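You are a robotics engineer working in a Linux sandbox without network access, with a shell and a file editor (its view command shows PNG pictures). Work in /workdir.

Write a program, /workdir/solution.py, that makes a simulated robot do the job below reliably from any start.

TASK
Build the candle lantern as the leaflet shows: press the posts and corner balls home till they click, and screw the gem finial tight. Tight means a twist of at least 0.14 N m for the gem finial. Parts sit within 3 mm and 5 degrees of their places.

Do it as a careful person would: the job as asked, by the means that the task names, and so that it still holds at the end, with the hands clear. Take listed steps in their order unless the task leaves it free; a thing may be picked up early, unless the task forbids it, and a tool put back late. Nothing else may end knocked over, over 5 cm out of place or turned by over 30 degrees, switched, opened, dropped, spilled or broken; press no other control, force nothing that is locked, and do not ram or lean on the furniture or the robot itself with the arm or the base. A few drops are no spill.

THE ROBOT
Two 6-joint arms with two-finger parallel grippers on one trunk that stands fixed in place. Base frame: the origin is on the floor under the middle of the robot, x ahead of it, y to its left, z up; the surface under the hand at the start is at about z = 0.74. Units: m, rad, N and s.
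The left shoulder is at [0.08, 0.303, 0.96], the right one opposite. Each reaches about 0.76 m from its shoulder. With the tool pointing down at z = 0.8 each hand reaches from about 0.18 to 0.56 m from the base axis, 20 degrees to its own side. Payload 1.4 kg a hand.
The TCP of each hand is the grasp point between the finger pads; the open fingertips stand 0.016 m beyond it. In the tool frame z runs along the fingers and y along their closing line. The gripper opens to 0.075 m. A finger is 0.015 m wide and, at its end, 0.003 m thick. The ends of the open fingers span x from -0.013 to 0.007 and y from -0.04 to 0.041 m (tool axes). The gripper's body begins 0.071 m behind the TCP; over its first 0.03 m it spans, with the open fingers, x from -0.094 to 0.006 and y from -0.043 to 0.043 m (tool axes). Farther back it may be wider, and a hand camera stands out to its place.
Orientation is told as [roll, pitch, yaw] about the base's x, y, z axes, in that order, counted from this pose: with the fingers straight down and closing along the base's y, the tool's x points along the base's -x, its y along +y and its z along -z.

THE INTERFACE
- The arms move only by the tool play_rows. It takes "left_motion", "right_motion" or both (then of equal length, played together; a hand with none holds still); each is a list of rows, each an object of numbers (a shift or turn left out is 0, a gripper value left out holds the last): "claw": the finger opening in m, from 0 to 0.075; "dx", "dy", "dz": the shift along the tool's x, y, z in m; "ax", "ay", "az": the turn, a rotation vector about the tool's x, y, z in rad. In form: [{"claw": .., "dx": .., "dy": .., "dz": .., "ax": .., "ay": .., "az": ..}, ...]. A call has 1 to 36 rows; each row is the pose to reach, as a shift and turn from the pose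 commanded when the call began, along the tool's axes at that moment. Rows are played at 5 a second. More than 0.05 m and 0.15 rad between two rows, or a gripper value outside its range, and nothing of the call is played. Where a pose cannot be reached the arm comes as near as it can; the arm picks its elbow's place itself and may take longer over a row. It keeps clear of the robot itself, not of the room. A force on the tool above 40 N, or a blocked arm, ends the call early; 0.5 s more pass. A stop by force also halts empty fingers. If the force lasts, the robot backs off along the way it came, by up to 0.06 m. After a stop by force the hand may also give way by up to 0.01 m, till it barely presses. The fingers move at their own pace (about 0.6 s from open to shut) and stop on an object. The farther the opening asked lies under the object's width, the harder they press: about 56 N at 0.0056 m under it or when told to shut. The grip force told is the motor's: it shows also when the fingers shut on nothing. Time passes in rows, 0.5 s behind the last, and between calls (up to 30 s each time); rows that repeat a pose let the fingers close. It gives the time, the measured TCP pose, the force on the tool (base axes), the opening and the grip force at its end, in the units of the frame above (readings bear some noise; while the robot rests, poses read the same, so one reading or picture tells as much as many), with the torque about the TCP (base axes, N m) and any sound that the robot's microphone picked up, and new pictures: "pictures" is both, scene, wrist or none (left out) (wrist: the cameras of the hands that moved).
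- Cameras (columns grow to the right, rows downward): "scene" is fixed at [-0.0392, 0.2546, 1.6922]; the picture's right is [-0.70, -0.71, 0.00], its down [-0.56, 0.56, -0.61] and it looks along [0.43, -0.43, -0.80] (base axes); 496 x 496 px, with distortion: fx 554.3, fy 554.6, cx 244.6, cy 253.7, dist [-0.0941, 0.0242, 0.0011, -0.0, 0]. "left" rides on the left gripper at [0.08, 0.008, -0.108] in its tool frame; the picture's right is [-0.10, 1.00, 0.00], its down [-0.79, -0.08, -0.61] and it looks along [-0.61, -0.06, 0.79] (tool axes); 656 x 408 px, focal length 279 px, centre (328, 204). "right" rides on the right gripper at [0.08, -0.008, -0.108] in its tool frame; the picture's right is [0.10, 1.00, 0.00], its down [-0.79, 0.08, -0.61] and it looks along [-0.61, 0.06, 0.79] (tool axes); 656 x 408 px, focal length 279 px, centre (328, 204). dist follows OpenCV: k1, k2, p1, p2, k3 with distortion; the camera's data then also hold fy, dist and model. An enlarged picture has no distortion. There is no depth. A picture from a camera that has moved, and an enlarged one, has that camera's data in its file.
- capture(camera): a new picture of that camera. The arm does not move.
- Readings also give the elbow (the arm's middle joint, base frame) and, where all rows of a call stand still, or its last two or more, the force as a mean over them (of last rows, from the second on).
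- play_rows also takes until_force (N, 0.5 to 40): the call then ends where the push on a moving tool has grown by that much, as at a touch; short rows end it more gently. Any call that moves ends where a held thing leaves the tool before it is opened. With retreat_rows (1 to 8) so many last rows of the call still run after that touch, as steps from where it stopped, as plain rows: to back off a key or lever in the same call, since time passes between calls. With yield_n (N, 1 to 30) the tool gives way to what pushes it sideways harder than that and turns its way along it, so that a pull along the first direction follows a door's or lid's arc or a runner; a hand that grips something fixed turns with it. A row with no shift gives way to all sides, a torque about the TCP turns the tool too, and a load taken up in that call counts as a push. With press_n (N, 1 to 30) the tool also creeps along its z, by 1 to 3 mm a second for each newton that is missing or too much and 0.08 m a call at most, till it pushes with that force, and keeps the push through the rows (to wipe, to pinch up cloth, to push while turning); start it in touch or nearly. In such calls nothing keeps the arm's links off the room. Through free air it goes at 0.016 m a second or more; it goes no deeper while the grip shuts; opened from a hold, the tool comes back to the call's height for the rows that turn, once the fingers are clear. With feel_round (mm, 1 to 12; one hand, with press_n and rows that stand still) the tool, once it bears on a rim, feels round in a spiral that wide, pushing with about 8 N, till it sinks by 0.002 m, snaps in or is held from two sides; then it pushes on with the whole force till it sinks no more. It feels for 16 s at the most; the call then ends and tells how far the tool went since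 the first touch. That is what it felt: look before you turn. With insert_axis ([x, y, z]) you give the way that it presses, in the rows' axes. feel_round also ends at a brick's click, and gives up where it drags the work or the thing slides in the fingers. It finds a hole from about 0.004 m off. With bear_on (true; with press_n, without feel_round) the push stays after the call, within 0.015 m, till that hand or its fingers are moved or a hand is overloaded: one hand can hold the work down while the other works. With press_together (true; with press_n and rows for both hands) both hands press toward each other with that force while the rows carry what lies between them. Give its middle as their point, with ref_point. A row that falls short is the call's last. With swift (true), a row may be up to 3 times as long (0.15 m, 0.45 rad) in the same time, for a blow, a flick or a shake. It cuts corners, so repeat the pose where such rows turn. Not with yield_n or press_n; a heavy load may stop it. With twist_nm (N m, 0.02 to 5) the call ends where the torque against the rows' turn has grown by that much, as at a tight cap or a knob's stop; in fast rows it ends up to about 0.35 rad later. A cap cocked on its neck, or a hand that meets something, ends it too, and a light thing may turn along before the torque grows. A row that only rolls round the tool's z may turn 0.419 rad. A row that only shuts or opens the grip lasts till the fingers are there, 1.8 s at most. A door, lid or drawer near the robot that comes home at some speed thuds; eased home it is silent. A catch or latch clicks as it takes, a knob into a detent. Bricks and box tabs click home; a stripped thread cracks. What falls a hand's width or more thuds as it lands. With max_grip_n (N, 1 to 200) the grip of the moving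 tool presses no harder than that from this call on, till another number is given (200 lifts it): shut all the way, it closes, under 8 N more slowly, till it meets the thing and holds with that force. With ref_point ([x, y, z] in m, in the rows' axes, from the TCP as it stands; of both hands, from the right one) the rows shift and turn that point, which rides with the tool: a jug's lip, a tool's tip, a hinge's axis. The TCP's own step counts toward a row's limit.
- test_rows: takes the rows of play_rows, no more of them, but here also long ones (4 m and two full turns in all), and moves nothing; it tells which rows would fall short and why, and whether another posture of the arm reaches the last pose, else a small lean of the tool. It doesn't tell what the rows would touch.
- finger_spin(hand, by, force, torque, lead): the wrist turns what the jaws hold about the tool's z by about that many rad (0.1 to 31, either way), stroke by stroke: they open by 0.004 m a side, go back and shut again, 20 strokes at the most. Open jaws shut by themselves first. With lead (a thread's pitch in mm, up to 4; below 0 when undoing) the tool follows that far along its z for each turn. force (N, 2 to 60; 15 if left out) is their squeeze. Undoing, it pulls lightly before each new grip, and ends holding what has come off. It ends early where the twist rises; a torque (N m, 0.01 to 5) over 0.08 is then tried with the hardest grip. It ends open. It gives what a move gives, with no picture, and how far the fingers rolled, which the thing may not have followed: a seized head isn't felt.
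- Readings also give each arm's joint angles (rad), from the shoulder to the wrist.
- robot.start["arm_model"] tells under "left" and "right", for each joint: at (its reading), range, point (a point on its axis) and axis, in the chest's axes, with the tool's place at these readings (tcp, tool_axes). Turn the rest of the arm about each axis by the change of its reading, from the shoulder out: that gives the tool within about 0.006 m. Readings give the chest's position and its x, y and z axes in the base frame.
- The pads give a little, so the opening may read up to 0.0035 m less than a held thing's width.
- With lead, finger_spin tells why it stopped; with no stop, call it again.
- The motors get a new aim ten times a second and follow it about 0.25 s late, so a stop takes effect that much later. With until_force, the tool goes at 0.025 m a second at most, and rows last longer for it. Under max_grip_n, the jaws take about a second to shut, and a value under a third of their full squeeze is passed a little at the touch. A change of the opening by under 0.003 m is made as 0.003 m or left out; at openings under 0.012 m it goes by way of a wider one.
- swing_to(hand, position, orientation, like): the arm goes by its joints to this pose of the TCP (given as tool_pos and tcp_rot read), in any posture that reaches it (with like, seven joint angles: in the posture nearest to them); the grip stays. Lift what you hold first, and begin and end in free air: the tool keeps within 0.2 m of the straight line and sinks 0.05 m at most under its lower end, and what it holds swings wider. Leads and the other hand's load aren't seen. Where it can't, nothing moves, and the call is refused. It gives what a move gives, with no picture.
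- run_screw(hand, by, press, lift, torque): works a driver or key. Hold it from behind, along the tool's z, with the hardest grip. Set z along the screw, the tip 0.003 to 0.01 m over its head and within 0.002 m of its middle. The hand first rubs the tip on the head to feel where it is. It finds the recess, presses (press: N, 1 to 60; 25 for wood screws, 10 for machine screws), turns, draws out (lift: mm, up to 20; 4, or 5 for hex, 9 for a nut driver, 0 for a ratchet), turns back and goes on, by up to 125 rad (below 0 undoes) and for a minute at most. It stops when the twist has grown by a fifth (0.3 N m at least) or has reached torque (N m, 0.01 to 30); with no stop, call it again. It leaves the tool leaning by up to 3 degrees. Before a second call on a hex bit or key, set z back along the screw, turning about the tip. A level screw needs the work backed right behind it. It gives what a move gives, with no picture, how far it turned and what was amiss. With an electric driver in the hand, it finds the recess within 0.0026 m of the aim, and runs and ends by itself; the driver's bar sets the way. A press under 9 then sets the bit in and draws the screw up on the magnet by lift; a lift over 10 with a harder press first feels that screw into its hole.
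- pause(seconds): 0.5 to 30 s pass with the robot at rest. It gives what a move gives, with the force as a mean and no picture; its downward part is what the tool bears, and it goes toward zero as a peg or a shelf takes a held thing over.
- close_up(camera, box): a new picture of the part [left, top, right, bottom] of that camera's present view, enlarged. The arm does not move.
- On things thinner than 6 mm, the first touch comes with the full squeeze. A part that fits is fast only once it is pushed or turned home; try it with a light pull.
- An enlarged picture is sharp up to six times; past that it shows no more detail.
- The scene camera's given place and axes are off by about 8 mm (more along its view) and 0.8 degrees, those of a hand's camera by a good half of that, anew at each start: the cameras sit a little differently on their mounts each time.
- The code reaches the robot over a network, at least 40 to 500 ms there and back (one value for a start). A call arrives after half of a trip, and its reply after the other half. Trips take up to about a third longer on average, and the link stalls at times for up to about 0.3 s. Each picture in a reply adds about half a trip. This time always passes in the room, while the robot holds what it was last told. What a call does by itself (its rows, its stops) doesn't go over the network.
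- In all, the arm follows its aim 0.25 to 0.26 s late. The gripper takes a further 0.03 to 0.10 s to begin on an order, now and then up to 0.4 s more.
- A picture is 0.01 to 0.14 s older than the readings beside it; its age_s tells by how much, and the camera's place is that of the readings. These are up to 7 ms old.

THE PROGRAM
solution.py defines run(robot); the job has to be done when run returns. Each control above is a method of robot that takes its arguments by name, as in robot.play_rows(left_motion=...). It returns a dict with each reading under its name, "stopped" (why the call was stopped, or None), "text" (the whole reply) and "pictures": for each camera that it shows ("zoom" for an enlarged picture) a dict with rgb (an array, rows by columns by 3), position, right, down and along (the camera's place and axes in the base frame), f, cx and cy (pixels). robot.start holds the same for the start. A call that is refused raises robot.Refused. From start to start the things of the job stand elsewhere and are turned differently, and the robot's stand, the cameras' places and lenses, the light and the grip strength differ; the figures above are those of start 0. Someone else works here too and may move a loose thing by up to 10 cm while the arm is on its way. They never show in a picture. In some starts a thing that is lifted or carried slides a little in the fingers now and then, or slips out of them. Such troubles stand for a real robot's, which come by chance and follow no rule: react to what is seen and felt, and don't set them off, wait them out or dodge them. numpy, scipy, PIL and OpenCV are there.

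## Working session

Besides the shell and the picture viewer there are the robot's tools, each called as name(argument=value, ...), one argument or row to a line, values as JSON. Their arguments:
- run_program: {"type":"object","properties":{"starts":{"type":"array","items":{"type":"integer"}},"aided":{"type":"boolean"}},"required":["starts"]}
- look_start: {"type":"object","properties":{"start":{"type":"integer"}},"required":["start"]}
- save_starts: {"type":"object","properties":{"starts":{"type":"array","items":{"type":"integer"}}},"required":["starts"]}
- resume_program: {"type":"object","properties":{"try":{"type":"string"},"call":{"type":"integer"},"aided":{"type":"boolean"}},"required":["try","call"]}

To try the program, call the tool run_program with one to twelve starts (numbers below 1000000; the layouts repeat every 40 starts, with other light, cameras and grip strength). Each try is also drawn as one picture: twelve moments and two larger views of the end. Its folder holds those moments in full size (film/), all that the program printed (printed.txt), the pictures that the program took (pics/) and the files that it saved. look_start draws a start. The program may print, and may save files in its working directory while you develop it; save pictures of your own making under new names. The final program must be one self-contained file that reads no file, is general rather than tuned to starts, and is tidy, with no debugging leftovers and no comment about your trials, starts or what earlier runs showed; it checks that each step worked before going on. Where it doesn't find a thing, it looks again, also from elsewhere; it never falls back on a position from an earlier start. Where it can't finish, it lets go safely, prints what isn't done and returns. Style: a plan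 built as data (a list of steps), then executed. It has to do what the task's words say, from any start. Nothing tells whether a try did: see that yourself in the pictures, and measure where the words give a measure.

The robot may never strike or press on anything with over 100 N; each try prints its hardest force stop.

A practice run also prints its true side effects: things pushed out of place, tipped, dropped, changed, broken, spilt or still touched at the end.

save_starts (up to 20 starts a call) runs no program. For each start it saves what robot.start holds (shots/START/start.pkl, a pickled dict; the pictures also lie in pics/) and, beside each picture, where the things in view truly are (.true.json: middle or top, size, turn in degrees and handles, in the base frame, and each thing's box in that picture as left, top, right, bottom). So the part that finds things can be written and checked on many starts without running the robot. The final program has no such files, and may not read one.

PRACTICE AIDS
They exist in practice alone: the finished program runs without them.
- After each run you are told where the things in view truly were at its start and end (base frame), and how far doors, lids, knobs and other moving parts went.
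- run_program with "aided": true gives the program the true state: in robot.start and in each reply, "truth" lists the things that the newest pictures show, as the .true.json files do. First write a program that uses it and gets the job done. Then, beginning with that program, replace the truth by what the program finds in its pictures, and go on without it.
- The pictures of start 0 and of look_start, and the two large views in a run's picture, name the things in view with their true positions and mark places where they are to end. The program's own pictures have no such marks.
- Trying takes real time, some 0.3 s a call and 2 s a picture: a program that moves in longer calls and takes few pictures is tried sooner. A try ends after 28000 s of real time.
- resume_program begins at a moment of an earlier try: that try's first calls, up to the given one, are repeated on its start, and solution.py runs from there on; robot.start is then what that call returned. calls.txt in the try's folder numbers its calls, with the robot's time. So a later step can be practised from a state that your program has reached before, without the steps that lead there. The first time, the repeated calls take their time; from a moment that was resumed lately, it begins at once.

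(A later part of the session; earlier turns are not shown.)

```bash
cd /workdir; cat src/d_vision.py src/e_kin.py src/f_belief.py
```

```text
# ---------------------------------------------------------------------------
# Pictures and the fitting of shapes to them
# ---------------------------------------------------------------------------

DIRECTIONS = 12


class Lens:
    """A camera's pinhole data and its place as the robot reads it."""

    def __init__(self, data):
        self.height, self.width = np.shape(data["rgb"])[:2]
        self.f, self.centre = float(data["f"]), np.float32([data["cx"], data["cy"]]) - 0.5
        axes = np.array([data["right"], data["down"], data["along"]]).T
        self.read_pose = pose(data["position"], Rotation.from_matrix(axes).as_matrix())

    def project(self, points):
        return points[..., :2] / np.maximum(points[..., 2:], 1e-3) * self.f + self.centre

    def rays(self, pixels):
        flat = (np.asarray(pixels, float) - self.centre) / self.f
        return unit(np.concatenate([flat, np.ones(flat.shape[:-1] + (1,))], -1))

    def shows(self, points, border=3):
        u, v = np.moveaxis(self.project(points), -1, 0)
        return ((points[..., 2] > 0.03) & (u > border) & (v > border)
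                & (u < self.width - 1 - border) & (v < self.height - 1 - border))


class Picture(Lens):
    """One picture with the edge maps derived from it."""

    def __init__(self, data, level=160.0):
        super().__init__(data)
        self.level = level
        self.rgb = np.asarray(data["rgb"], np.float32)
        self.soft = cv2.GaussianBlur(self.rgb, (0, 0), 0.8)
        wide = cv2.GaussianBlur(self.rgb, (0, 0), 1.2)
        self.slopes = [cv2.Sobel(wide, cv2.CV_32F, 1 - k, k) / 8 for k in (0, 1)]
        steepness = np.sqrt((self.slopes[0] ** 2 + self.slopes[1] ** 2).mean(2))
        self.floor = float(np.clip(2.2 * np.median(steepness), 1.5, 4.0))
        self.maps = {}

    def sample(self, pixels):
        pixels = np.asarray(pixels, np.float32)
        return cv2.remap(self.soft, pixels.reshape(len(pixels), -1, 2), None, cv2.INTER_LINEAR,
                         borderMode=cv2.BORDER_REPLICATE).reshape(pixels.shape[:-1] + (3,))

    def share(self, tint, pixels):
        """The share of the pixels (last axis but one) that have this tint."""
        if tint not in self.maps:
            red, _, blue = np.moveaxis(self.soft, 2, 0)
            warmth, light = (red - blue) / (red + blue + 10), self.soft.mean(2) / self.level
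            self.maps[tint] = (warmth > tint[0]) & (warmth < tint[1]) & (light > tint[2]) & (light < tint[3])
        u, v = np.moveaxis(np.rint(pixels).astype(np.int32), -1, 0)
        inside = (u >= 0) & (v >= 0) & (u < self.width) & (v < self.height)
        return (self.maps[tint].take(v * self.width + u, mode="clip") & inside).sum(-1) / np.maximum(inside.sum(-1), 1)

    def edge_maps(self, slack):
        """Per direction, how well an edge within about slack pixels stands out from its surroundings."""
        if 0 not in self.maps:
            xx, yy, xy = ((a * b).mean(2) for a, b in ((self.slopes[0],) * 2, (self.slopes[1],) * 2, self.slopes))
            root = np.sqrt((xx - yy) ** 2 + 4 * xy ** 2)
            strength = root / (root + self.floor ** 2)
            angle = np.arctan2(2 * xy, xx - yy)
            self.maps[0] = np.array([strength * np.maximum(np.cos(angle - 2 * math.pi * k / DIRECTIONS), 0) ** 4
                                     for k in range(DIRECTIONS)], np.float32)
        if slack not in self.maps:
            disc = cv2.getStructuringElement(cv2.MORPH_ELLIPSE, (2 * (slack // 2) + 1,) * 2)
            near = [cv2.GaussianBlur(cv2.dilate(m, disc), (0, 0), 0.5 * slack) for m in self.maps[0]]
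            self.maps[slack] = np.array([m - 0.5 * cv2.blur(m, (8 * slack + 15,) * 2) for m in near])
        return self.maps[slack]

    def edge_score(self, slack, pixels, directions):
        u, v = np.rint(pixels[..., 0]).astype(np.int32), np.rint(pixels[..., 1]).astype(np.int32)
        inside = (u >= 0) & (v >= 0) & (u < self.width) & (v < self.height)
        index = (directions * self.height + v) * self.width + u
        return self.edge_maps(slack).take(index, mode="clip") * inside


def direction_bins(normals):
    return np.rint(np.arctan2(normals[..., 1], normals[..., 0]) * DIRECTIONS / math.pi).astype(np.int32) % DIRECTIONS


class Outline:
    """The edges of a shape at pose T that a camera can see, as they would lie in a picture."""

    def __init__(self, picture, camera, shape, T, screens=(), limit=500):
        self.picture = picture
        eye, to_camera = camera[:3, 3], inv(camera)
        own_eye = moved(inv(T), eye)
        points, tangents, weights, dark = shape.edges(own_eye)
        self.whole = weights.sum()
        keep = np.flatnonzero(picture.shows(moved(to_camera @ T, points), 5))
        keep = keep[~shape.hides(own_eye, points[keep])]
        for screen, place, margin in screens:
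            keep = keep[~screen.hides(moved(inv(place), eye), moved(inv(place) @ T, points[keep]), margin)]
        self.seen = weights[keep].sum()
        everywhere = picture.project(moved(to_camera @ T, points[keep])).astype(np.float32)
        if len(keep) > limit:
            keep = keep[np.linspace(0, len(keep) - 1, limit).astype(int)]
        self.points, self.weights, self.dark = points[keep], weights[keep], dark[keep]
        world = moved(T, self.points)
        c = moved(to_camera, world)
        self.pixels = picture.project(c)
        lens = np.zeros((len(c), 2, 3))
        lens[:, 0, 0] = lens[:, 1, 1] = 1
        lens[:, :, 2] = -c[:, :2] / c[:, 2:]
        self.scale = picture.f / c[:, 2]
        lens = lens * self.scale[:, None, None] @ to_camera[:3, :3]
        self.flow = np.concatenate([lens, np.cross((world - T[:3, 3])[:, None], lens)], 2)
        along = np.einsum("nij,nj->ni", lens, tangents[keep] @ T[:3, :3].T)
        self.weights = self.weights * np.clip(1.5 * np.linalg.norm(along, axis=1) / self.scale, 0, 1)
        self.along = unit(along)
        self.normals = self.along[:, ::-1] * [1, -1]
        self.jacobian = np.einsum("ni,nij->nj", self.normals, self.flow)
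        aside, ahead = (np.abs(np.float32(way) @ everywhere.T - np.float32((way * self.pixels).sum(1))[:, None])
                        for way in (self.normals, self.along))
        crowded = ((aside > 0.6) & (aside < 3) & (ahead < 0.5 * shape.spacing * MM * self.scale[:, None])).any(1)
        self.weights = self.weights * np.where(crowded, 0.25, 1)

    def candidates(self, reach):
        """Offsets and strengths of the picture's edges on a line across each point."""
        steps = np.arange(-reach - 2, reach + 3.0)
        pixels = (self.pixels[:, None, None] + steps[:, None, None] * self.normals[:, None, None]
                  + np.array([-2.0, 0, 2])[:, None] * self.along[:, None, None])
        colours = self.picture.sample(pixels)
        across = (colours[:, 2:] - colours[:, :-2]).mean(2) / 2
        lengthwise = (colours[:, 1:-1, 2] - colours[:, 1:-1, 0]) / 4
        steep = np.sqrt((across ** 2).mean(2))
        left, mid, right = steep[:, :-2], steep[:, 1:-1], steep[:, 2:]
        offsets = steps[2:-2] + np.clip(0.5 * (left - right) / np.minimum(left - 2 * mid + right, -1e-6), -0.5, 0.5)
        strength = mid ** 2 / (mid ** 2 + self.picture.floor ** 2 + 6 * (lengthwise[:, 1:-1] ** 2).mean(2))
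        wrong_side = self.dark[:, None] * across[:, 1:-1].sum(2) > 0
        strength = strength * ((mid > left) & (mid >= right)) * np.where(wrong_side, 0.15, 1)
        return offsets, strength * (0.6 + 0.4 * mid / (mid.max(1, keepdims=True) + 1e-6))


class Fit:
    """A fitted pose; info is what the pictures alone tell about it, around the point T nudged by pull."""

    def __init__(self, T, info=None, pull=None, support=0.0, seen=0.0, length=0.0, surprise=0.0):
        self.T, self.info, self.pull, self.support, self.seen = T, info, pull, support, seen
        self.score = support - 0.004 * surprise
        self.evidence = length * (self.score - 0.4)


def rough_steps(outlines, cov, wanted):
    """The few most promising steps from the outlines' pose, by a coarse-to-fine random search."""
    flow = np.concatenate([o.flow for o in outlines])
    values, vectors = np.linalg.eigh(cov)
    root = vectors * np.sqrt(np.maximum(values, 0))
    _, travel, axes = np.linalg.svd((flow @ root).reshape(-1, 6) / math.sqrt(len(flow)), full_matrices=False)
    root = root @ axes.T
    slack = 2
    while np.prod(np.maximum(2.2 * travel / slack, 1)) > 3000:
        slack *= 2
    rng = np.random.default_rng(0)
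    cells = np.prod(np.maximum(2.2 * travel / slack, 1))
    draws = rng.normal(size=(int(200 + 3 * cells), 6)) * np.where(travel > slack / 3, 1.25, 0)
    draws[0] = 0
    while True:
        score = 0
        for o in outlines:
            shifts = (draws @ (o.flow @ root).reshape(-1, 6).T).astype(np.float32).reshape(len(draws), -1, 2)
            score = score + o.picture.edge_score(slack, o.pixels + shifts, direction_bins(o.normals)) @ o.weights
        score = score / sum(o.weights.sum() for o in outlines) - 0.004 * (draws ** 2).sum(1)
        draws, best = draws[np.argsort(-score)], []
        while len(draws) and len(best) < (wanted if slack == 1 else 12):
            best.append(draws[0])
            draws = draws[np.linalg.norm((draws - draws[0]) * travel, axis=1) > max(2.5, slack)]
        if slack == 1:
            return [root @ z for z in best]
        jitter = rng.normal(size=(150, 1, 6)) * np.minimum(0.45 * slack / np.maximum(travel, 1e-9), 0.8)
        jitter[0] = 0
        draws, slack = (np.array(best) + jitter).reshape(-1, 6), slack // 2


def refine(pictures, camera, shape, start, prior, cov, screens):
    """Pulls the shape's edges onto the pictures' edges, from a start within a few pixels."""
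    T, stiffness = start, np.linalg.inv(cov)
    for widths in ((2.0, 1.6, 1.3, 1.0), (1.0, 0.8, 0.8, 0.8)):
        outlines = [o for o in (Outline(p, camera, shape, T, screens) for p in pictures) if len(o.points) > 3]
        if not outlines:
            return Fit(T)
        offsets, strength = (np.concatenate(part) for part in zip(*(o.candidates(6) for o in outlines)))
        jacobian, weights, scale = (np.concatenate([getattr(o, name) for o in outlines])
                                    for name in ("jacobian", "weights", "scale"))
        variance = (0.4 ** 2 + (0.08 * MM * scale) ** 2) * max(4, weights.sum() / 30)
        step, away = np.zeros(6), gap(T, prior)
        for width in widths:
            misfit = offsets - (jacobian @ step)[:, None]
            match = strength * np.exp(-0.5 * misfit ** 2 / (width ** 2 + (0.1 * MM * scale[:, None]) ** 2))
            share = match / (match.sum(1, keepdims=True) + 0.15)
            trust = weights * share.sum(1) / variance
            target = (share * offsets).sum(1) / np.maximum(share.sum(1), 1e-9)
            info, pull = jacobian.T * trust @ jacobian, jacobian.T @ (trust * target)
            step = np.linalg.solve(info + stiffness, pull - stiffness @ away)
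        T = nudged(T, step)
    support = weights @ match.max(1) / weights.sum()
    away = gap(T, prior)
    seen = min(1.0, sum(o.seen for o in outlines) / outlines[0].whole)
    return Fit(T, info, pull - info @ step, support, seen, sum(o.seen for o in outlines), away @ stiffness @ away)


def fit_shape(pictures, camera, shape, T, cov, screens=(), tries=3):
    """The pose near T (covariance cov) at which the shape explains the pictures best."""
    outlines = [o for o in (Outline(p, camera, shape, T, screens, 200) for p in pictures) if len(o.points) > 3]
    if not outlines:
        return Fit(T)
    fits = [refine(pictures, camera, shape, nudged(T, step), T, cov, screens)
            for step in rough_steps(outlines, cov, tries)]
    return max(fits, key=lambda fit: fit.score)


def sightings(picture, camera, kind, rests, allowed):
    """(score, pose) of the best places on the table at which the picture shows such a thing, for each way to lie."""
    eye, axes = camera[:3, 3], camera[:3, :3]
    size = kind.radius * picture.f / (1.15 * (eye[2] - TABLE))
    slack = int(np.clip(2 ** round(math.log2(size / 9)), 1, 8))
    floor = TABLE + (0 if kind in FLAT else MAT / 2)
    pixels = np.mgrid[0:picture.width:slack, 0:picture.height:slack].reshape(2, -1).T
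    rays, tiles = picture.rays(pixels) @ axes.T, np.floor(pixels / (0.4 * picture.f)) @ [1, 100]
    found = []
    for number, rest in enumerate(rests):
        spots = eye + rays * (floor + moved(rest, kind.middle)[2] - eye[2]) / np.minimum(rays[:, 2:], -0.05)
        usable = allowed(spots)
        for tile in np.unique(tiles[usable]):
            here = spots[usable & (tiles == tile)]
            shifts = np.float32((here - here.mean(0)) @ axes)[:, None]
            for yaw in kind.yaws(rest, 1.3 * slack / min(size, 90)):
                T = pose(here.mean(0), (yawed(yaw) @ rest)[:3, :3]) @ pose(-kind.middle)
                score = placings(picture, inv(camera) @ T, kind, shifts, slack)
                for _ in range(3):
                    best = score.argmax()
                    found.append((score[best], number, pose(here[best] - here.mean(0)) @ T))
                    score[np.linalg.norm(here - here[best], axis=1) < 0.7 * kind.radius] = 0
    kept = []
    for score, number, T in sorted(found, key=lambda entry: -entry[0])[:300]:
        middle = moved(T, kind.middle)
        if score > 0 and all(number != n or np.linalg.norm(middle - m) > 0.7 * kind.radius for _, _, n, m in kept):
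            kept.append((score, T, number, middle))
    return [entry[:2] for entry in kept]


def placings(picture, view, kind, shifts, slack):
    """How well edges and colour match a thing at this pose in the camera's frame, for each of the shifts."""
    core, score = np.float32(moved(view, kind.core)), np.zeros(len(shifts))
    likely = picture.share(kind.tint, picture.project(core[::4] + shifts)) > 0.3
    if likely.any():
        eye = inv(view)[:3, 3]
        points, tangents, weights, _ = kind.shape.edges(eye)
        marks = np.searchsorted(np.cumsum(weights), (np.arange(60) + 0.5) / 60 * weights.sum())
        marks = marks[~kind.shape.hides(eye, points[marks])]
        seen = np.float32(moved(view, points[marks]))
        along = picture.project(seen + MM * tangents[marks] @ view[:3, :3].T) - picture.project(seen)
        edges = picture.edge_score(slack, picture.project(seen + shifts[likely]), direction_bins(along[:, ::-1] * [1, -1]))
        colour = picture.share(kind.tint, picture.project(core + shifts[likely]))
        score[likely] = (edges.mean(1) + 0.1) * np.minimum(1.25 * colour, 1)
    return score


def ball_attitudes(picture, camera, T):
    """The two likeliest poses of a ball at T that turn its hole towards the camera, if any do."""
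    view = inv(camera) @ T
    steps = np.arange(3000) + 0.5
    ways = np.c_[np.cos(2.4 * steps), np.sin(2.4 * steps), 1 - steps / 1500]
    ways[:, :2] *= np.sqrt(1 - ways[:, 2:] ** 2)
    ways = ways[ways @ unit(view[:3, 3]) < -0.25]
    first = unit(np.cross(ways, (0.6, 0.8, 0)))
    angles = np.linspace(0, 2 * math.pi, 20, endpoint=False)[:, None, None]
    ring = (np.cos(angles) * first + np.sin(angles) * np.cross(ways, first)).transpose(1, 0, 2)
    hole, lip, flat, rim = (picture.project(view[:3, 3] + (8 * ways[:, None] + radius * ring) * MM)
                            for radius in (2, 3.7, 6.2, 8.26))
    slack = 4 if picture.f / view[2, 3] > 3 / MM else 2
    edges = sum(picture.edge_score(slack, circle, direction_bins(
        (np.roll(circle, 1, 1) - np.roll(circle, -1, 1))[..., ::-1] * [1, -1])).mean(1) for circle in (lip, rim)) / 2
    inside, around = (picture.sample(circle).mean(2) for circle in (hole, flat))
    contrast = np.abs(around.mean(1) - inside.mean(1)) / (around.mean(1) + inside.mean(1) + 10)
    score, found = edges + np.minimum(contrast, 0.25) - around.std(1) / around.mean(1), []
    while len(found) < 2 and score.max() > 0.35:
        way = ways[score.argmax()]
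        swing = Rotation.align_vectors([-camera[:3, :3] @ way], [T[:3, 2]])[0]
        found.append(pose(T[:3, 3], swing.as_matrix() @ T[:3, :3]))
        score[ways @ way > 0.97] = 0
    return found


def fit_part(picture, camera, body, T, cov, screens, tries=3):
    """As fit_shape; a ball may also have its hole anywhere else."""
    fit = fit_shape([picture], camera, body.shape, T, cov, screens, tries)
    if getattr(body, "kind", None) is BALL and fit.seen > 0.3:
        sight = unit(camera[:3, 3] - T[:3, 3])
        if sight @ T[:3, 2] < -0.2:
            swing = Rotation.align_vectors([UP if sight[2] > 0.4 else sight], [T[:3, 2]])[0].as_matrix()
            blank = fit_shape([picture], camera, body.shape, pose(T[:3, 3], swing @ T[:3, :3]), cov, screens, tries)
            fit = max(fit, blank, key=lambda entry: entry.evidence)
        for there in ball_attitudes(picture, camera, fit.T):
            holed = fit_shape([picture], camera, body.shape, there, spread(0.5 * MM, 4 * DEG), screens, 1)
            fit = holed if holed.evidence > max(fit.evidence, 0) + 4 else fit
    return fit


# ---------------------------------------------------------------------------
# Kinematics
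# ---------------------------------------------------------------------------

class Chain:
    """One arm's geometry. Joints: swing, shoulder, elbow, wrist pitch, wrist side, roll."""

    def __init__(self, model, chest):
        used = [k for k, axis in enumerate(model["axis"]) if any(axis)]
        at, limits = np.array(model["at"])[used], np.array(model["range"])[used]
        base, shoulder, elbow, wrist, side, _ = np.array(model["point"])[used] + chest
        axes, reach = np.array(model["tool_axes"]), np.array(model["tcp"]) + chest - wrist
        pitch_axis, side_axis = np.array(model["axis"])[used][[3, 4]]
        link = unit(np.cross(pitch_axis, side_axis))
        link *= np.sign(link @ (side - wrist))
        self.base = np.r_[base[:2], shoulder[2]]
        self.offset = np.linalg.norm((shoulder - base)[:2])
        self.upper, self.fore = np.linalg.norm(elbow - shoulder), np.linalg.norm(wrist - elbow)
        self.link = link @ (side - wrist)
        self.hand = axes @ (reach - self.link * link) * [1, 0, 1]
        self.crook = at[2] - math.acos(unit(elbow - shoulder) @ unit(wrist - elbow))
        half = np.diff(limits, axis=1)[:, 0] / 2
        self.low = np.r_[-2.5, limits[1, 0], self.crook, -half[3:]]
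        self.high = np.r_[2.5, limits[1:3, 1], half[3:]]

    def frames(self, q):
        """Joint points (..., 6, 3), joint axes (..., 6, 3) and the tool pose (..., 4, 4)."""
        q = np.asarray(q, float)[..., None]
        swing, shoulder, elbow, pitch, side, roll = np.moveaxis(q, -2, 0)
        out = np.concatenate([np.cos(swing), np.sin(swing), 0 * swing], -1)
        across = np.cross(UP, out)

        def way(angle):
            return np.sin(angle) * out + np.cos(angle) * UP

        total = shoulder + elbow + pitch
        points = [self.base + 0 * out, self.base + self.offset * out]
        for length, angle in ((self.upper, shoulder), (self.fore, shoulder + elbow - self.crook), (self.link, total)):
            points.append(points[-1] + length * way(angle))
        back = way(total + math.pi / 2)
        z = np.cos(side) * way(total) - np.sin(side) * across
        x = np.cos(roll) * back + np.sin(roll) * np.cross(z, back)
        T = np.zeros(q.shape[:-2] + (4, 4))
        T[..., :3, :] = np.stack([x, np.cross(z, x), z, points[-1] + self.hand[0] * x + self.hand[2] * z], -1)
        T[..., 3, 3] = 1
        return np.stack(points + points[-1:], -2), np.stack([UP + 0 * out, across, across, across, back, z], -2), T

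    def tool(self, q):
        return self.frames(q)[2]

    def jacobian(self, q):
        points, axes, T = self.frames(q)
        return np.vstack([np.cross(axes, T[:3, 3] - points).T, axes.T])

    def solve(self, T):
        """Joint angles for tool poses, and the room (rad) to the nearest limit; below 0 is out of reach."""
        x, z = T[..., :3, 0], T[..., :3, 2]
        hub = T[..., :3, 3] - self.hand[0] * x - self.hand[2] * z - self.base
        swing = np.arctan2(hub[..., 1], hub[..., 0])
        out = np.stack([np.cos(swing), np.sin(swing), 0 * swing], -1)
        side = -np.arcsin(np.clip((z * np.cross(UP, out)).sum(-1), -1, 1))
        total = np.arctan2((z * out).sum(-1), z[..., 2]) % (2 * math.pi)
        back = np.cos(total)[..., None] * out - np.sin(total)[..., None] * UP
        roll = np.arctan2((x * np.cross(z, back)).sum(-1), (x * back).sum(-1))
        far = np.hypot(hub[..., 0], hub[..., 1]) - self.offset - self.link * np.sin(total)
        high = hub[..., 2] - self.link * np.cos(total)
        cosine = (far ** 2 + high ** 2 - self.upper ** 2 - self.fore ** 2) / (2 * self.upper * self.fore)
        bend = np.arccos(np.clip(cosine, -1, 1))
        shoulder = np.arctan2(far, high) - np.arctan2(self.fore * np.sin(bend), self.upper + self.fore * np.cos(bend))
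        q = np.stack([swing, shoulder, bend + self.crook, total - shoulder - bend - self.crook, side, roll], -1)
        room = np.minimum(q - self.low, self.high - q)
        room[..., 2] = np.minimum(0.8 * (1 - cosine), self.high[2] - q[..., 2])
        return q, room.min(-1)


def read_pose(reply, hand):
    return pose(reply[hand + "_tool_pos"], Rotation.from_euler("xyz", reply[hand + "_tcp_rot"]).as_matrix() @ FINGERS_DOWN)


# ---------------------------------------------------------------------------
# What is known: one Gaussian over the arms' errors and the poses of all bodies
# ---------------------------------------------------------------------------

def carry(A, B):
    """Maps a step of pose A to the step of a pose B that is fixed to it."""
    M = np.eye(6)
    M[:3, 3:] = -cross_matrix(B[:3, 3] - A[:3, 3])
    return M


def both(T):
    """Turns a step from the axes of T into the outer axes."""
    return np.kron(np.eye(2), T[:3, :3])


class Belief:
    """Also serves as the room's frame, the parent of all that stands by itself."""

    def __init__(self):
        self.cov, self.owners = np.zeros((0, 0)), []

    def pose(self):
        return np.eye(4)

    def jacobian(self):
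        return np.zeros((6, len(self.cov)))

    def add(self, owner, cov):
        self.owners.append(owner)
        self.cov = block_diag(self.cov, cov)
        return slice(len(self.cov) - len(cov), len(self.cov))

    def restate(self, slot, rows, noise):
        """Makes a slot's errors a linear function of the present ones, plus noise."""
        mixed = rows @ self.cov
        self.cov[slot], self.cov[:, slot] = mixed, mixed.T
        self.cov[slot, slot] = mixed @ rows.T + noise

    def update(self, H, info, pull):
        shared = self.cov @ H.T
        gain = shared @ np.linalg.inv(np.eye(len(H)) + info @ H @ shared)
        self.cov = self.cov - gain @ info @ shared.T
        self.cov = (self.cov + self.cov.T) / 2
        step = gain @ pull
        for owner in self.owners:
            owner.absorb(step[owner.slot])

    def relation(self, body, frame):
        """The Jacobian and covariance of a body's pose as seen from another frame (room axes)."""
        H = body.jacobian() - carry(frame.pose(), body.pose()) @ frame.jacobian()
        return H, H @ self.cov @ H.T


class Body:
    """A rigid thing at pose T in its parent: the room, a hand or another body."""

    def __init__(self, belief, kind=None, name=""):
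        self.belief, self.kind, self.name = belief, kind, name
        self.parent, self.T, self.play = None, np.eye(4), None
        self.slot = belief.add(self, np.zeros((6, 6)))

    @property
    def shape(self):
        return self.kind.shape

    def pose(self):
        return self.parent.pose() @ self.T

    def root(self):
        """The outermost body that it rests in."""
        return self.parent.root() if isinstance(self.parent, Body) else self

    def jacobian(self):
        outer = self.parent.pose()
        J = carry(outer, outer @ self.T) @ self.parent.jacobian()
        J[:, self.slot] += both(outer)
        return J

    def absorb(self, step):
        self.T = nudged(self.T, step)

    def put(self, parent, T, cov, play=None):
        """Starts afresh at T in the parent; play is how far it may shift there unnoticed."""
        self.parent, self.T, self.play = parent, T, cov if play is None else play
        self.belief.restate(self.slot, self.belief.jacobian(), cov)

    def attach(self, parent):
        """Changes the parent and keeps all that is known."""
        rows = both(parent.pose()).T @ self.belief.relation(self, parent)[0]
        self.parent, self.T = parent, inv(parent.pose()) @ self.pose()
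        self.belief.restate(self.slot, rows, 0)

    def loosen(self, cov):
        self.belief.cov[self.slot, self.slot] += cov

    def expect(self, frame, T, deviations):
        """Takes it as measured that the body is at T in a frame, within deviations along T's own axes."""
        there = frame.pose() @ T
        info = both(there) @ np.diag(np.asarray(deviations, float) ** -2) @ both(there).T
        self.belief.update(self.belief.relation(self, frame)[0], info, info @ gap(there, self.pose()))
```

```bash
cd /workdir; cat src/g_arm.py src/h_room.py
```

```text
# ---------------------------------------------------------------------------
# An arm: its readings, its true pose as far as it is known, and its motions
# ---------------------------------------------------------------------------

ROW_KEYS = ("dx", "dy", "dz", "ax", "ay", "az")
WIDEST = 75 * MM
LINK_MASSES = (1.2, 0.8, 0.45, 0.4, 0.4)
STIFFNESS = np.array([80, 80, 80, 10, 10, 10])   # of the joints, N m per rad
WOBBLE = 0.0025
# Mean and deviation of the errors between readings and truth.
JOINT_ERRORS = np.vstack([
    [(0, WOBBLE)] * 6,                                                # what the terms below leave over
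    [(0, 0.03)] * 6,                                                  # zero offsets
    [(0, 0), (0.004, 0.002), (0.004, 0.002), (0.014, 0.006), (0.014, 0.006), (0, 0)],  # give under weight
    [(0, 0), (0.002, 0.003), (0.002, 0.003), (0.002, 0.003), (0.002, 0.003), (0, 0)],  # play
    [(0, 0.005)] * 12])                                               # eccentricity
FRAME_ERRORS = np.vstack([
    [(0, 0.003)] * 3, [(0, 0.008), (-0.014, 0.008), (0, 0.008)],      # the arm's foot
    [(0, 0.002)] * 3, [(0, 0.001)] * 3])                              # link lengths, hand


class Trouble(Exception):
    """A step did not go as planned."""


class Camera(Body):
    def __init__(self, arm):
        super().__init__(arm.belief, name=arm.name)
        first = arm.robot.start["pictures"][arm.name]
        self.lens, self.level = Lens(first), np.percentile(np.mean(first["rgb"], 2), 75)
        self.mount = inv(arm.read) @ self.lens.read_pose
        self.put(arm, self.mount, spread(4 * MM, 0.45 * DEG))

    def shoot(self, points=None, most=6.0):
        """A picture, enlarged around points of the room if any are given."""
        zoom, robot = 1, self.parent.robot
        if points is not None:
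            pixels = self.lens.project(moved(inv(self.pose()), points))
            size = np.array([self.lens.width, self.lens.height])
            low, high = np.clip(pixels.min(0), 0, size), np.clip(pixels.max(0), 0, size)
            zoom = min(most, (size / (high - low + 16)).min())
        if zoom > 1.1:
            corner = np.clip((low + high - size / zoom) / 2, 0, size - size / zoom)
            data = robot.close_up(camera=self.name, box=np.r_[corner, corner + size / zoom].tolist())["pictures"]["zoom"]
        else:
            data = robot.capture(camera=self.name)["pictures"][self.name]
        picture = Picture(data, self.level)
        self.parent.sense(picture.read_pose @ inv(self.mount))
        return picture


class Arm:
    def __init__(self, robot, belief, name):
        self.robot, self.belief, self.name = robot, belief, name
        self.chain = Chain(robot.start["arm_model"][name], np.array(robot.start["chest position"]))
        errors = np.vstack([JOINT_ERRORS, FRAME_ERRORS])
        self.errors, self.slot = errors[:, 0], belief.add(self, np.diag(errors[:, 1] ** 2))
        self.read = self.rest = read_pose(robot.start, name)
        self.q, self.known = self.chain.solve(self.read)[0], None
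        self.camera = Camera(self)
        self.held, self.sounds = None, ""
        self.hear(robot.start)

    @property
    def shape(self):
        return hand_shape(max(0, round(self.opening / MM * 10)))

    def truly(self, q):
        """The true tool pose at joint readings q, and its Jacobian by the errors."""
        points, axes, T = self.chain.frames(q)
        centres = np.vstack([(points[1:4] + points[2:5]) / 2, points[4] + np.outer([0.03, 0.09], T[:3, 2])])
        moments = np.cross(centres[None] - points[:, None], -9.81 * UP) * np.array(LINK_MASSES)[:, None]
        load = (np.triu(np.einsum("jki,ji->jk", moments, axes), -1)).sum(1)
        terms = np.hstack([np.diag(t) for t in (np.ones(6), np.ones(6), load, np.tanh(load / 0.1), np.sin(q), np.cos(q))])
        points, axes, T = self.chain.frames(q + terms @ self.errors[:len(JOINT_ERRORS)])
        shifts = np.hstack([unit(points[2:5] - points[1:4]).T, T[:3, :3]])
        frame = np.hstack([carry(pose(self.chain.base), T), np.vstack([shifts, 0 * shifts])])
        joints = np.vstack([np.cross(axes, T[:3, 3] - points).T, axes.T])
        return nudged(T, frame @ self.errors[len(JOINT_ERRORS):]), np.hstack([joints @ terms, frame])

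    def pose(self):
        self.known = self.known or self.truly(self.q)
        return self.known[0]

    def jacobian(self):
        self.pose()
        J = self.belief.jacobian()
        J[:, self.slot] = self.known[1]
        return J

    def absorb(self, step):
        self.errors, self.known = self.errors + step, None

    def joints_for(self, T):
        """The joint readings at which the tool truly is at T, and their room to the limits."""
        read = T
        for _ in range(3):
            q = self.chain.solve(read)[0]
            read = nudged(self.chain.tool(q), gap(T, self.truly(q)[0]))
        return self.chain.solve(read)

    def posture(self):
        """The joint angles that a flawless arm would have with its tool where this one's truly is."""
        return self.chain.solve(self.pose())[0]

    def spheres(self, claw=None):
        """Spheres in the tool frame that cover the hand and its load."""
        spheres = hand_spheres(round((self.opening if claw is None else claw) / MM))
        load = moved(self.held.T, skin(self.held.kind)) if self.held else np.zeros((0, 3))
        return np.vstack([spheres, np.c_[load, np.zeros(len(load))]])

    def obstacle(self):
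        """The hand's shape, with its load, and its pose, and spheres along the arm."""
        joints = self.chain.frames(self.posture())[0]
        limbs = np.vstack([np.linspace(a, b, 7) for a, b in zip(joints[1:4], joints[2:5])])
        hull = Shape().add(hand_hull(round(self.opening / MM)), np.eye(4))
        return hull.add(self.held.shape, self.held.T) if self.held else hull, self.pose(), limbs

    def sense(self, read):
        q = self.chain.solve(read)[0]
        way = np.linalg.norm(q - self.q)
        keep = math.exp(-way / 0.35 - 0.08 * min(1, way / 0.01))
        wobble = slice(self.slot.start, self.slot.start + 6)
        self.belief.restate(wobble, keep * np.eye(len(self.belief.cov))[wobble], np.eye(6) * (1 - keep ** 2) * WOBBLE ** 2)
        self.errors[:6] *= keep
        self.read, self.q, self.known = read, q, None

    def hear(self, reply):
        self.sense(read_pose(reply, self.name))
        self.opening, self.reply = reply[self.name + "_opening"], reply
        self.force = np.array(reply[self.name + "_force"])
        self.sounds += str(reply.get("heard") or "")
        return reply

    def rows(self, reads, claw=None):
        rows = []
        for read in reads:
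            step = inv(self.rest) @ read
            rows.append(dict(zip(ROW_KEYS, np.r_[step[:3, 3], turn_of(step[:3, :3])].tolist())))
            if claw is not None:
                rows[-1]["claw"] = float(np.clip(claw, 0, WIDEST))
        return rows

    def play(self, reads, claw=None, touching=False, **options):
        """Plays poses, given as they would be read, until a call is stopped. Rows count from rest, the pose that the
        arm takes when nothing holds it back; so in free air each call makes up for the error of the one before."""
        for first in range(0, len(reads), 36):
            batch = reads[first:first + 36]
            stopped = self.hear(self.robot.play_rows(**{self.name + "_motion": self.rows(batch, claw)}, **options))["stopped"]
            self.rest = batch[-1] if touching and not stopped else self.read
            if stopped:
                return stopped

    def reaches(self, poses):
        """Whether the robot agrees to take the tool to these poses, as far as its own body goes."""
        joints = [self.joints_for(T)[0] for T in poses]
        reads = self.chain.tool(np.vstack([np.linspace(self.q, joints[0], 6)[1:-1], joints]))
        self.verdict = self.robot.test_rows(**{self.name + "_motion": self.rows(reads)})
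        return "every row is in reach" in self.verdict["text"]

    def swing(self, corners, claw=None, pace=1.0):
        """Goes through joint postures, easing in and out."""
        corners = np.vstack([self.q, corners])
        fine = np.vstack([np.linspace(a, b, 40) for a, b in zip(corners, corners[1:])])
        reads = self.chain.tool(fine)
        shifts = np.linalg.norm(np.diff(reads[:, :3, 3], axis=0), axis=1) / 0.036
        turns = Rotation.from_matrix(reads[1:, :3, :3] @ reads[:-1, :3, :3].transpose(0, 2, 1)).magnitude() / 0.125
        way = np.r_[0, np.cumsum(np.maximum(shifts, turns) / pace)]
        speeds = np.r_[0.5, np.ones(max(0, math.ceil(way[-1] - 1.25))), 0.5, 0.25]
        marks = np.cumsum(speeds) / speeds.sum() * way[-1]
        return self.play(self.chain.tool(np.array([np.interp(marks, way, joint) for joint in fine.T]).T), claw)

    def glide(self, T, stride=12 * MM, claw=None, **options):
        """Takes the tool straight to where it truly is at T."""
        start, step = self.pose(), gap(T, self.pose())
        count = math.ceil(max(np.linalg.norm(step[:3]) / stride, np.linalg.norm(step[3:]) / 0.1, 0.1))
        joints = [self.joints_for(nudged(start, step * (k + 1) / count))[0] for k in range(count)]
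        return self.play(self.chain.tool(np.array(joints)), claw, **options)

    def grip(self, claw):
        return self.play([self.rest] * 2, claw, touching=True)

    def bearing(self, force, point):
        """The pose to command so that the tool, kept where it is, pushes straight down at one of its own points."""
        tool = self.chain.tool(self.q)
        lever = carry(tool, tool @ pose(point))[:3] @ self.chain.jacobian(self.q)
        return self.chain.tool(self.q - force * lever[2] / STIFFNESS)

    def press(self, force, point):
        """Pushes straight down and eases off again."""
        shares = np.r_[np.linspace(0.15, 1, 7), 1, 1, 0.7, 0.4, 0.15, 0.05]
        return self.play([self.bearing(force * share, point) for share in shares], touching=True)


# ---------------------------------------------------------------------------
# Clearance and paths
# ---------------------------------------------------------------------------

CELL = 2.5 * MM
GRID_CORNER, GRID_SIZE = np.array([-0.15, -0.95]), np.array([420, 760])
MARGINS = np.array([0, 1, 2, 4, 6, 8, 12, 18, 24])
STAND = Shape().solid(box_corners((-80, 152), (-442, 442), (740, 862)))
NEVER = 1e6


@functools.lru_cache(maxsize=None)
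def hand_spheres(opening):
    """Spheres (x, y, z, radius) in the tool frame that cover the hand at an opening in whole mm."""
    spheres = []
    for z in (16, 11, 5, -2, -11, -20, -28, -35, -48):
        back, inner, outer = (np.interp(-z, -FINGER[:, 0], FINGER[:, k]) for k in (1, 2, 3))
        for x in np.linspace(back, FINGER_FRONT, min(7, 2 + int((FINGER_FRONT - back) / 10))):
            faces = (inner, outer) if x in (back, FINGER_FRONT) else (outer,)
            spheres += [(x, side * (opening / 2 + y), z, 0) for side in (1, -1) for y in faces]
    half = max(46, opening / 2 + 24) - 14
    spheres += [(x, y, -68, 18) for x in np.linspace(-82, -8, 4) for y in np.linspace(-half, half, 4)]
    spheres += [(-52, 0, -100, 40), (-44, 0, -135, 34), (-44, 0, -170, 36), (-44, 0, -200, 36)]
    spheres += [(0, 0, -130, 10), (25, 0, -125, 10), (50, 0, -120, 10), (84, 0, -112, 24)]
    return np.array(spheres) * MM


@functools.lru_cache(maxsize=None)
def skin(kind):
    """Points on a part's outside."""
    corners = kind.corners[ConvexHull(kind.corners).vertices]
    points = np.array([a + (b - a) * k / 6 for a, b in itertools.combinations(corners, 2) for k in range(1, 6)])
    points = points[np.abs(kind.shape.distance(points)) < MM]
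    return np.vstack([corners, points[np.unique(np.round(points / (16 * MM)), axis=0, return_index=True)[1]]])


class Room:
    """Height maps of the given (shape, pose) pairs on the table, widened by each of the margins."""

    def __init__(self, things, other=None):
        self.other = other
        heights = np.full(GRID_SIZE, TABLE, np.float32)
        for shape, T in things + [(STAND, np.eye(4))]:
            for planes, corners in zip(shape.solids, shape.corners):
                self.paint(heights, planes @ inv(T), moved(T, corners))
        maps = [heights]
        for grow in np.diff(MARGINS):
            maps.append(cv2.dilate(maps[-1], cv2.getStructuringElement(cv2.MORPH_ELLIPSE, (2 * grow + 1,) * 2)))
        self.maps = np.stack(maps, -1).reshape(-1, len(maps))

    @staticmethod
    def paint(heights, planes, corners):
        low, high = (np.clip((bound[:2] - GRID_CORNER) / CELL + pad, 0, GRID_SIZE).astype(int)
                     for bound, pad in ((corners.min(0), -1), (corners.max(0), 3)))
        cells = np.stack(np.mgrid[low[0]:high[0], low[1]:high[1]], -1) * CELL + GRID_CORNER
        rise = np.where(np.abs(planes[:, 2]) < 1e-4, 1e-4, planes[:, 2])
        bounds = -(cells @ planes[:, :2].T + planes[:, 3] - 0.4 * CELL * np.linalg.norm(planes[:, :2], axis=1)) / rise
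        top = np.where(rise > 0, bounds, corners[:, 2].max()).min(-1)
        bottom = np.where(rise < 0, bounds, corners[:, 2].min()).max(-1)
        patch = heights[low[0]:high[0], low[1]:high[1]]
        patch[:] = np.maximum(patch, np.where(top >= bottom, top, 0))

    def heights(self, points):
        cells = np.clip(np.rint((points[..., :2] - GRID_CORNER) / CELL), 0, GRID_SIZE - 1).astype(np.int32)
        return self.maps[cells[..., 0] * GRID_SIZE[1] + cells[..., 1]]

    def clearance(self, chain, q, spheres):
        """The least distance of the arm, with these spheres in its tool frame, to anything, at each posture."""
        joints, _, T = chain.frames(q)
        limbs = joints[:, 3:4] + (joints[:, 2:3] - joints[:, 3:4]) * np.array([0, 0.2, 0.4, 0.6])[:, None]
        points = np.concatenate([spheres[:, :3] @ T[:, :3, :3].transpose(0, 2, 1) + T[:, None, :3, 3], limbs], 1)
        radii = np.r_[spheres[:, 3], [38 * MM] * 4]
        free = np.minimum(points[..., 2:].astype(np.float32) - self.heights(points), (MARGINS + 0.4) * CELL).max(-1)
        if self.other:
            shape, place, limbs = self.other
            near = np.linalg.norm(T[:, :3, 3] - place[:3, 3], axis=1) < 0.55
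            there = points[near].reshape(-1, 3)
            apart = np.minimum(shape.distance(moved(inv(place), there)),
                               np.linalg.norm(there[:, None] - limbs, axis=-1).min(1) - 42 * MM)
            free[near] = np.minimum(free[near], apart.reshape(-1, len(radii)))
        return (free - radii).min(1)

    def costs(self, chain, tools, spheres, lifts=(), least=0.3 * MM):
        """How awkward each tool pose is, if it must also be reached when shifted by each of the lifts."""
        shape, tools = tools.shape[:-2], tools.reshape(-1, 4, 4)
        q, room = chain.solve(tools)
        for lift in lifts:
            room = np.minimum(room, chain.solve(lift(tools))[1])
        costs = np.full(len(tools), NEVER)
        reached = np.flatnonzero((room > 0.07) & (tools[:, 2, 3] - 0.12 * tools[:, 2, 2] > TABLE + 0.05))
        for batch in np.array_split(reached, 1 + len(reached) // 500):
            if len(batch):
                free = self.clearance(chain, q[batch], spheres)
                costs[batch] = np.where(free > least, 4 * MM / (np.abs(free) + MM) + 0.012 / room[batch] ** 2
                                        + 0.1 * q[batch, 4] ** 2, NEVER)
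        return costs.reshape(shape)

    def passes(self, chain, a, b, spheres, ends):
        """Whether the joint motion from a to b keeps clear; ends are (tool position, clearance) allowed near them."""
        count = 3 + int(np.abs(b - a).max() / 0.025)
        q = np.linspace(a, b, count)
        at = chain.tool(q)[:, :3, 3]
        wanted = np.min([free + 0.2 * np.linalg.norm(at - end, axis=1) - 1.5 * MM for end, free in ends], axis=0)
        return (self.clearance(chain, q, spheres) >= np.minimum(wanted, 19 * MM)).all()

    def path(self, chain, start, goal, spheres, rng):
        """Postures that lead from start to goal, found on a small road map whose edges are checked on demand."""
        nodes = np.array([start, goal])
        tools = chain.tool(nodes)
        ends = list(zip(tools[:, :3, 3], self.clearance(chain, nodes, spheres)))
        if self.passes(chain, start, goal, spheres, ends):
            return [goal]
        for T, q in zip(tools, nodes):
            inward = unit((chain.base - T[:3, 3]) * [1, 1, 0])
            above = [raised(T, h) for h in (0.02, 0.04, 0.07, 0.1, 0.14, 0.18, 0.23)]
            above += [nudged(T, np.r_[UP * rng.uniform(0.02, 0.3) + inward * rng.uniform(-0.05, 0.15) + rng.normal(0, 0.02, 3),
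                                      np.cross(UP, inward) * rng.uniform(0, 0.5)]) for _ in range(20)]
            postures, room = chain.solve(np.array(above))
            nodes = np.vstack([nodes, postures[room > 0.03], [[q[0], 0.1, 1.3, 1.1, 0, 0], [q[0], 0.1, 1.4, 1.3, 0, q[5]]]])
        nodes = np.vstack([nodes[:2], nodes[2:][self.clearance(chain, nodes[2:], spheres) > 0]])
        at = chain.tool(nodes)[:, :3, 3]
        lengths = (np.linalg.norm(at[:, None] - at, axis=-1) + 0.15 * np.linalg.norm(nodes[:, None] - nodes, axis=-1) + 0.04)
        checked = {}
        while True:
            distance, before = dijkstra(lengths, indices=0, return_predecessors=True)
            if distance[1] > NEVER / 2:
                return None
            route = [1]
            while route[0]:
                route.insert(0, before[route[0]])
            for a, b in zip(route, route[1:]):
                if (a, b) not in checked:
                    checked[a, b] = self.passes(chain, nodes[a], nodes[b], spheres, ends)
                if not checked[a, b]:
                    lengths[a, b] = NEVER
                    break
            else:
                return list(nodes[route[1:]])
```

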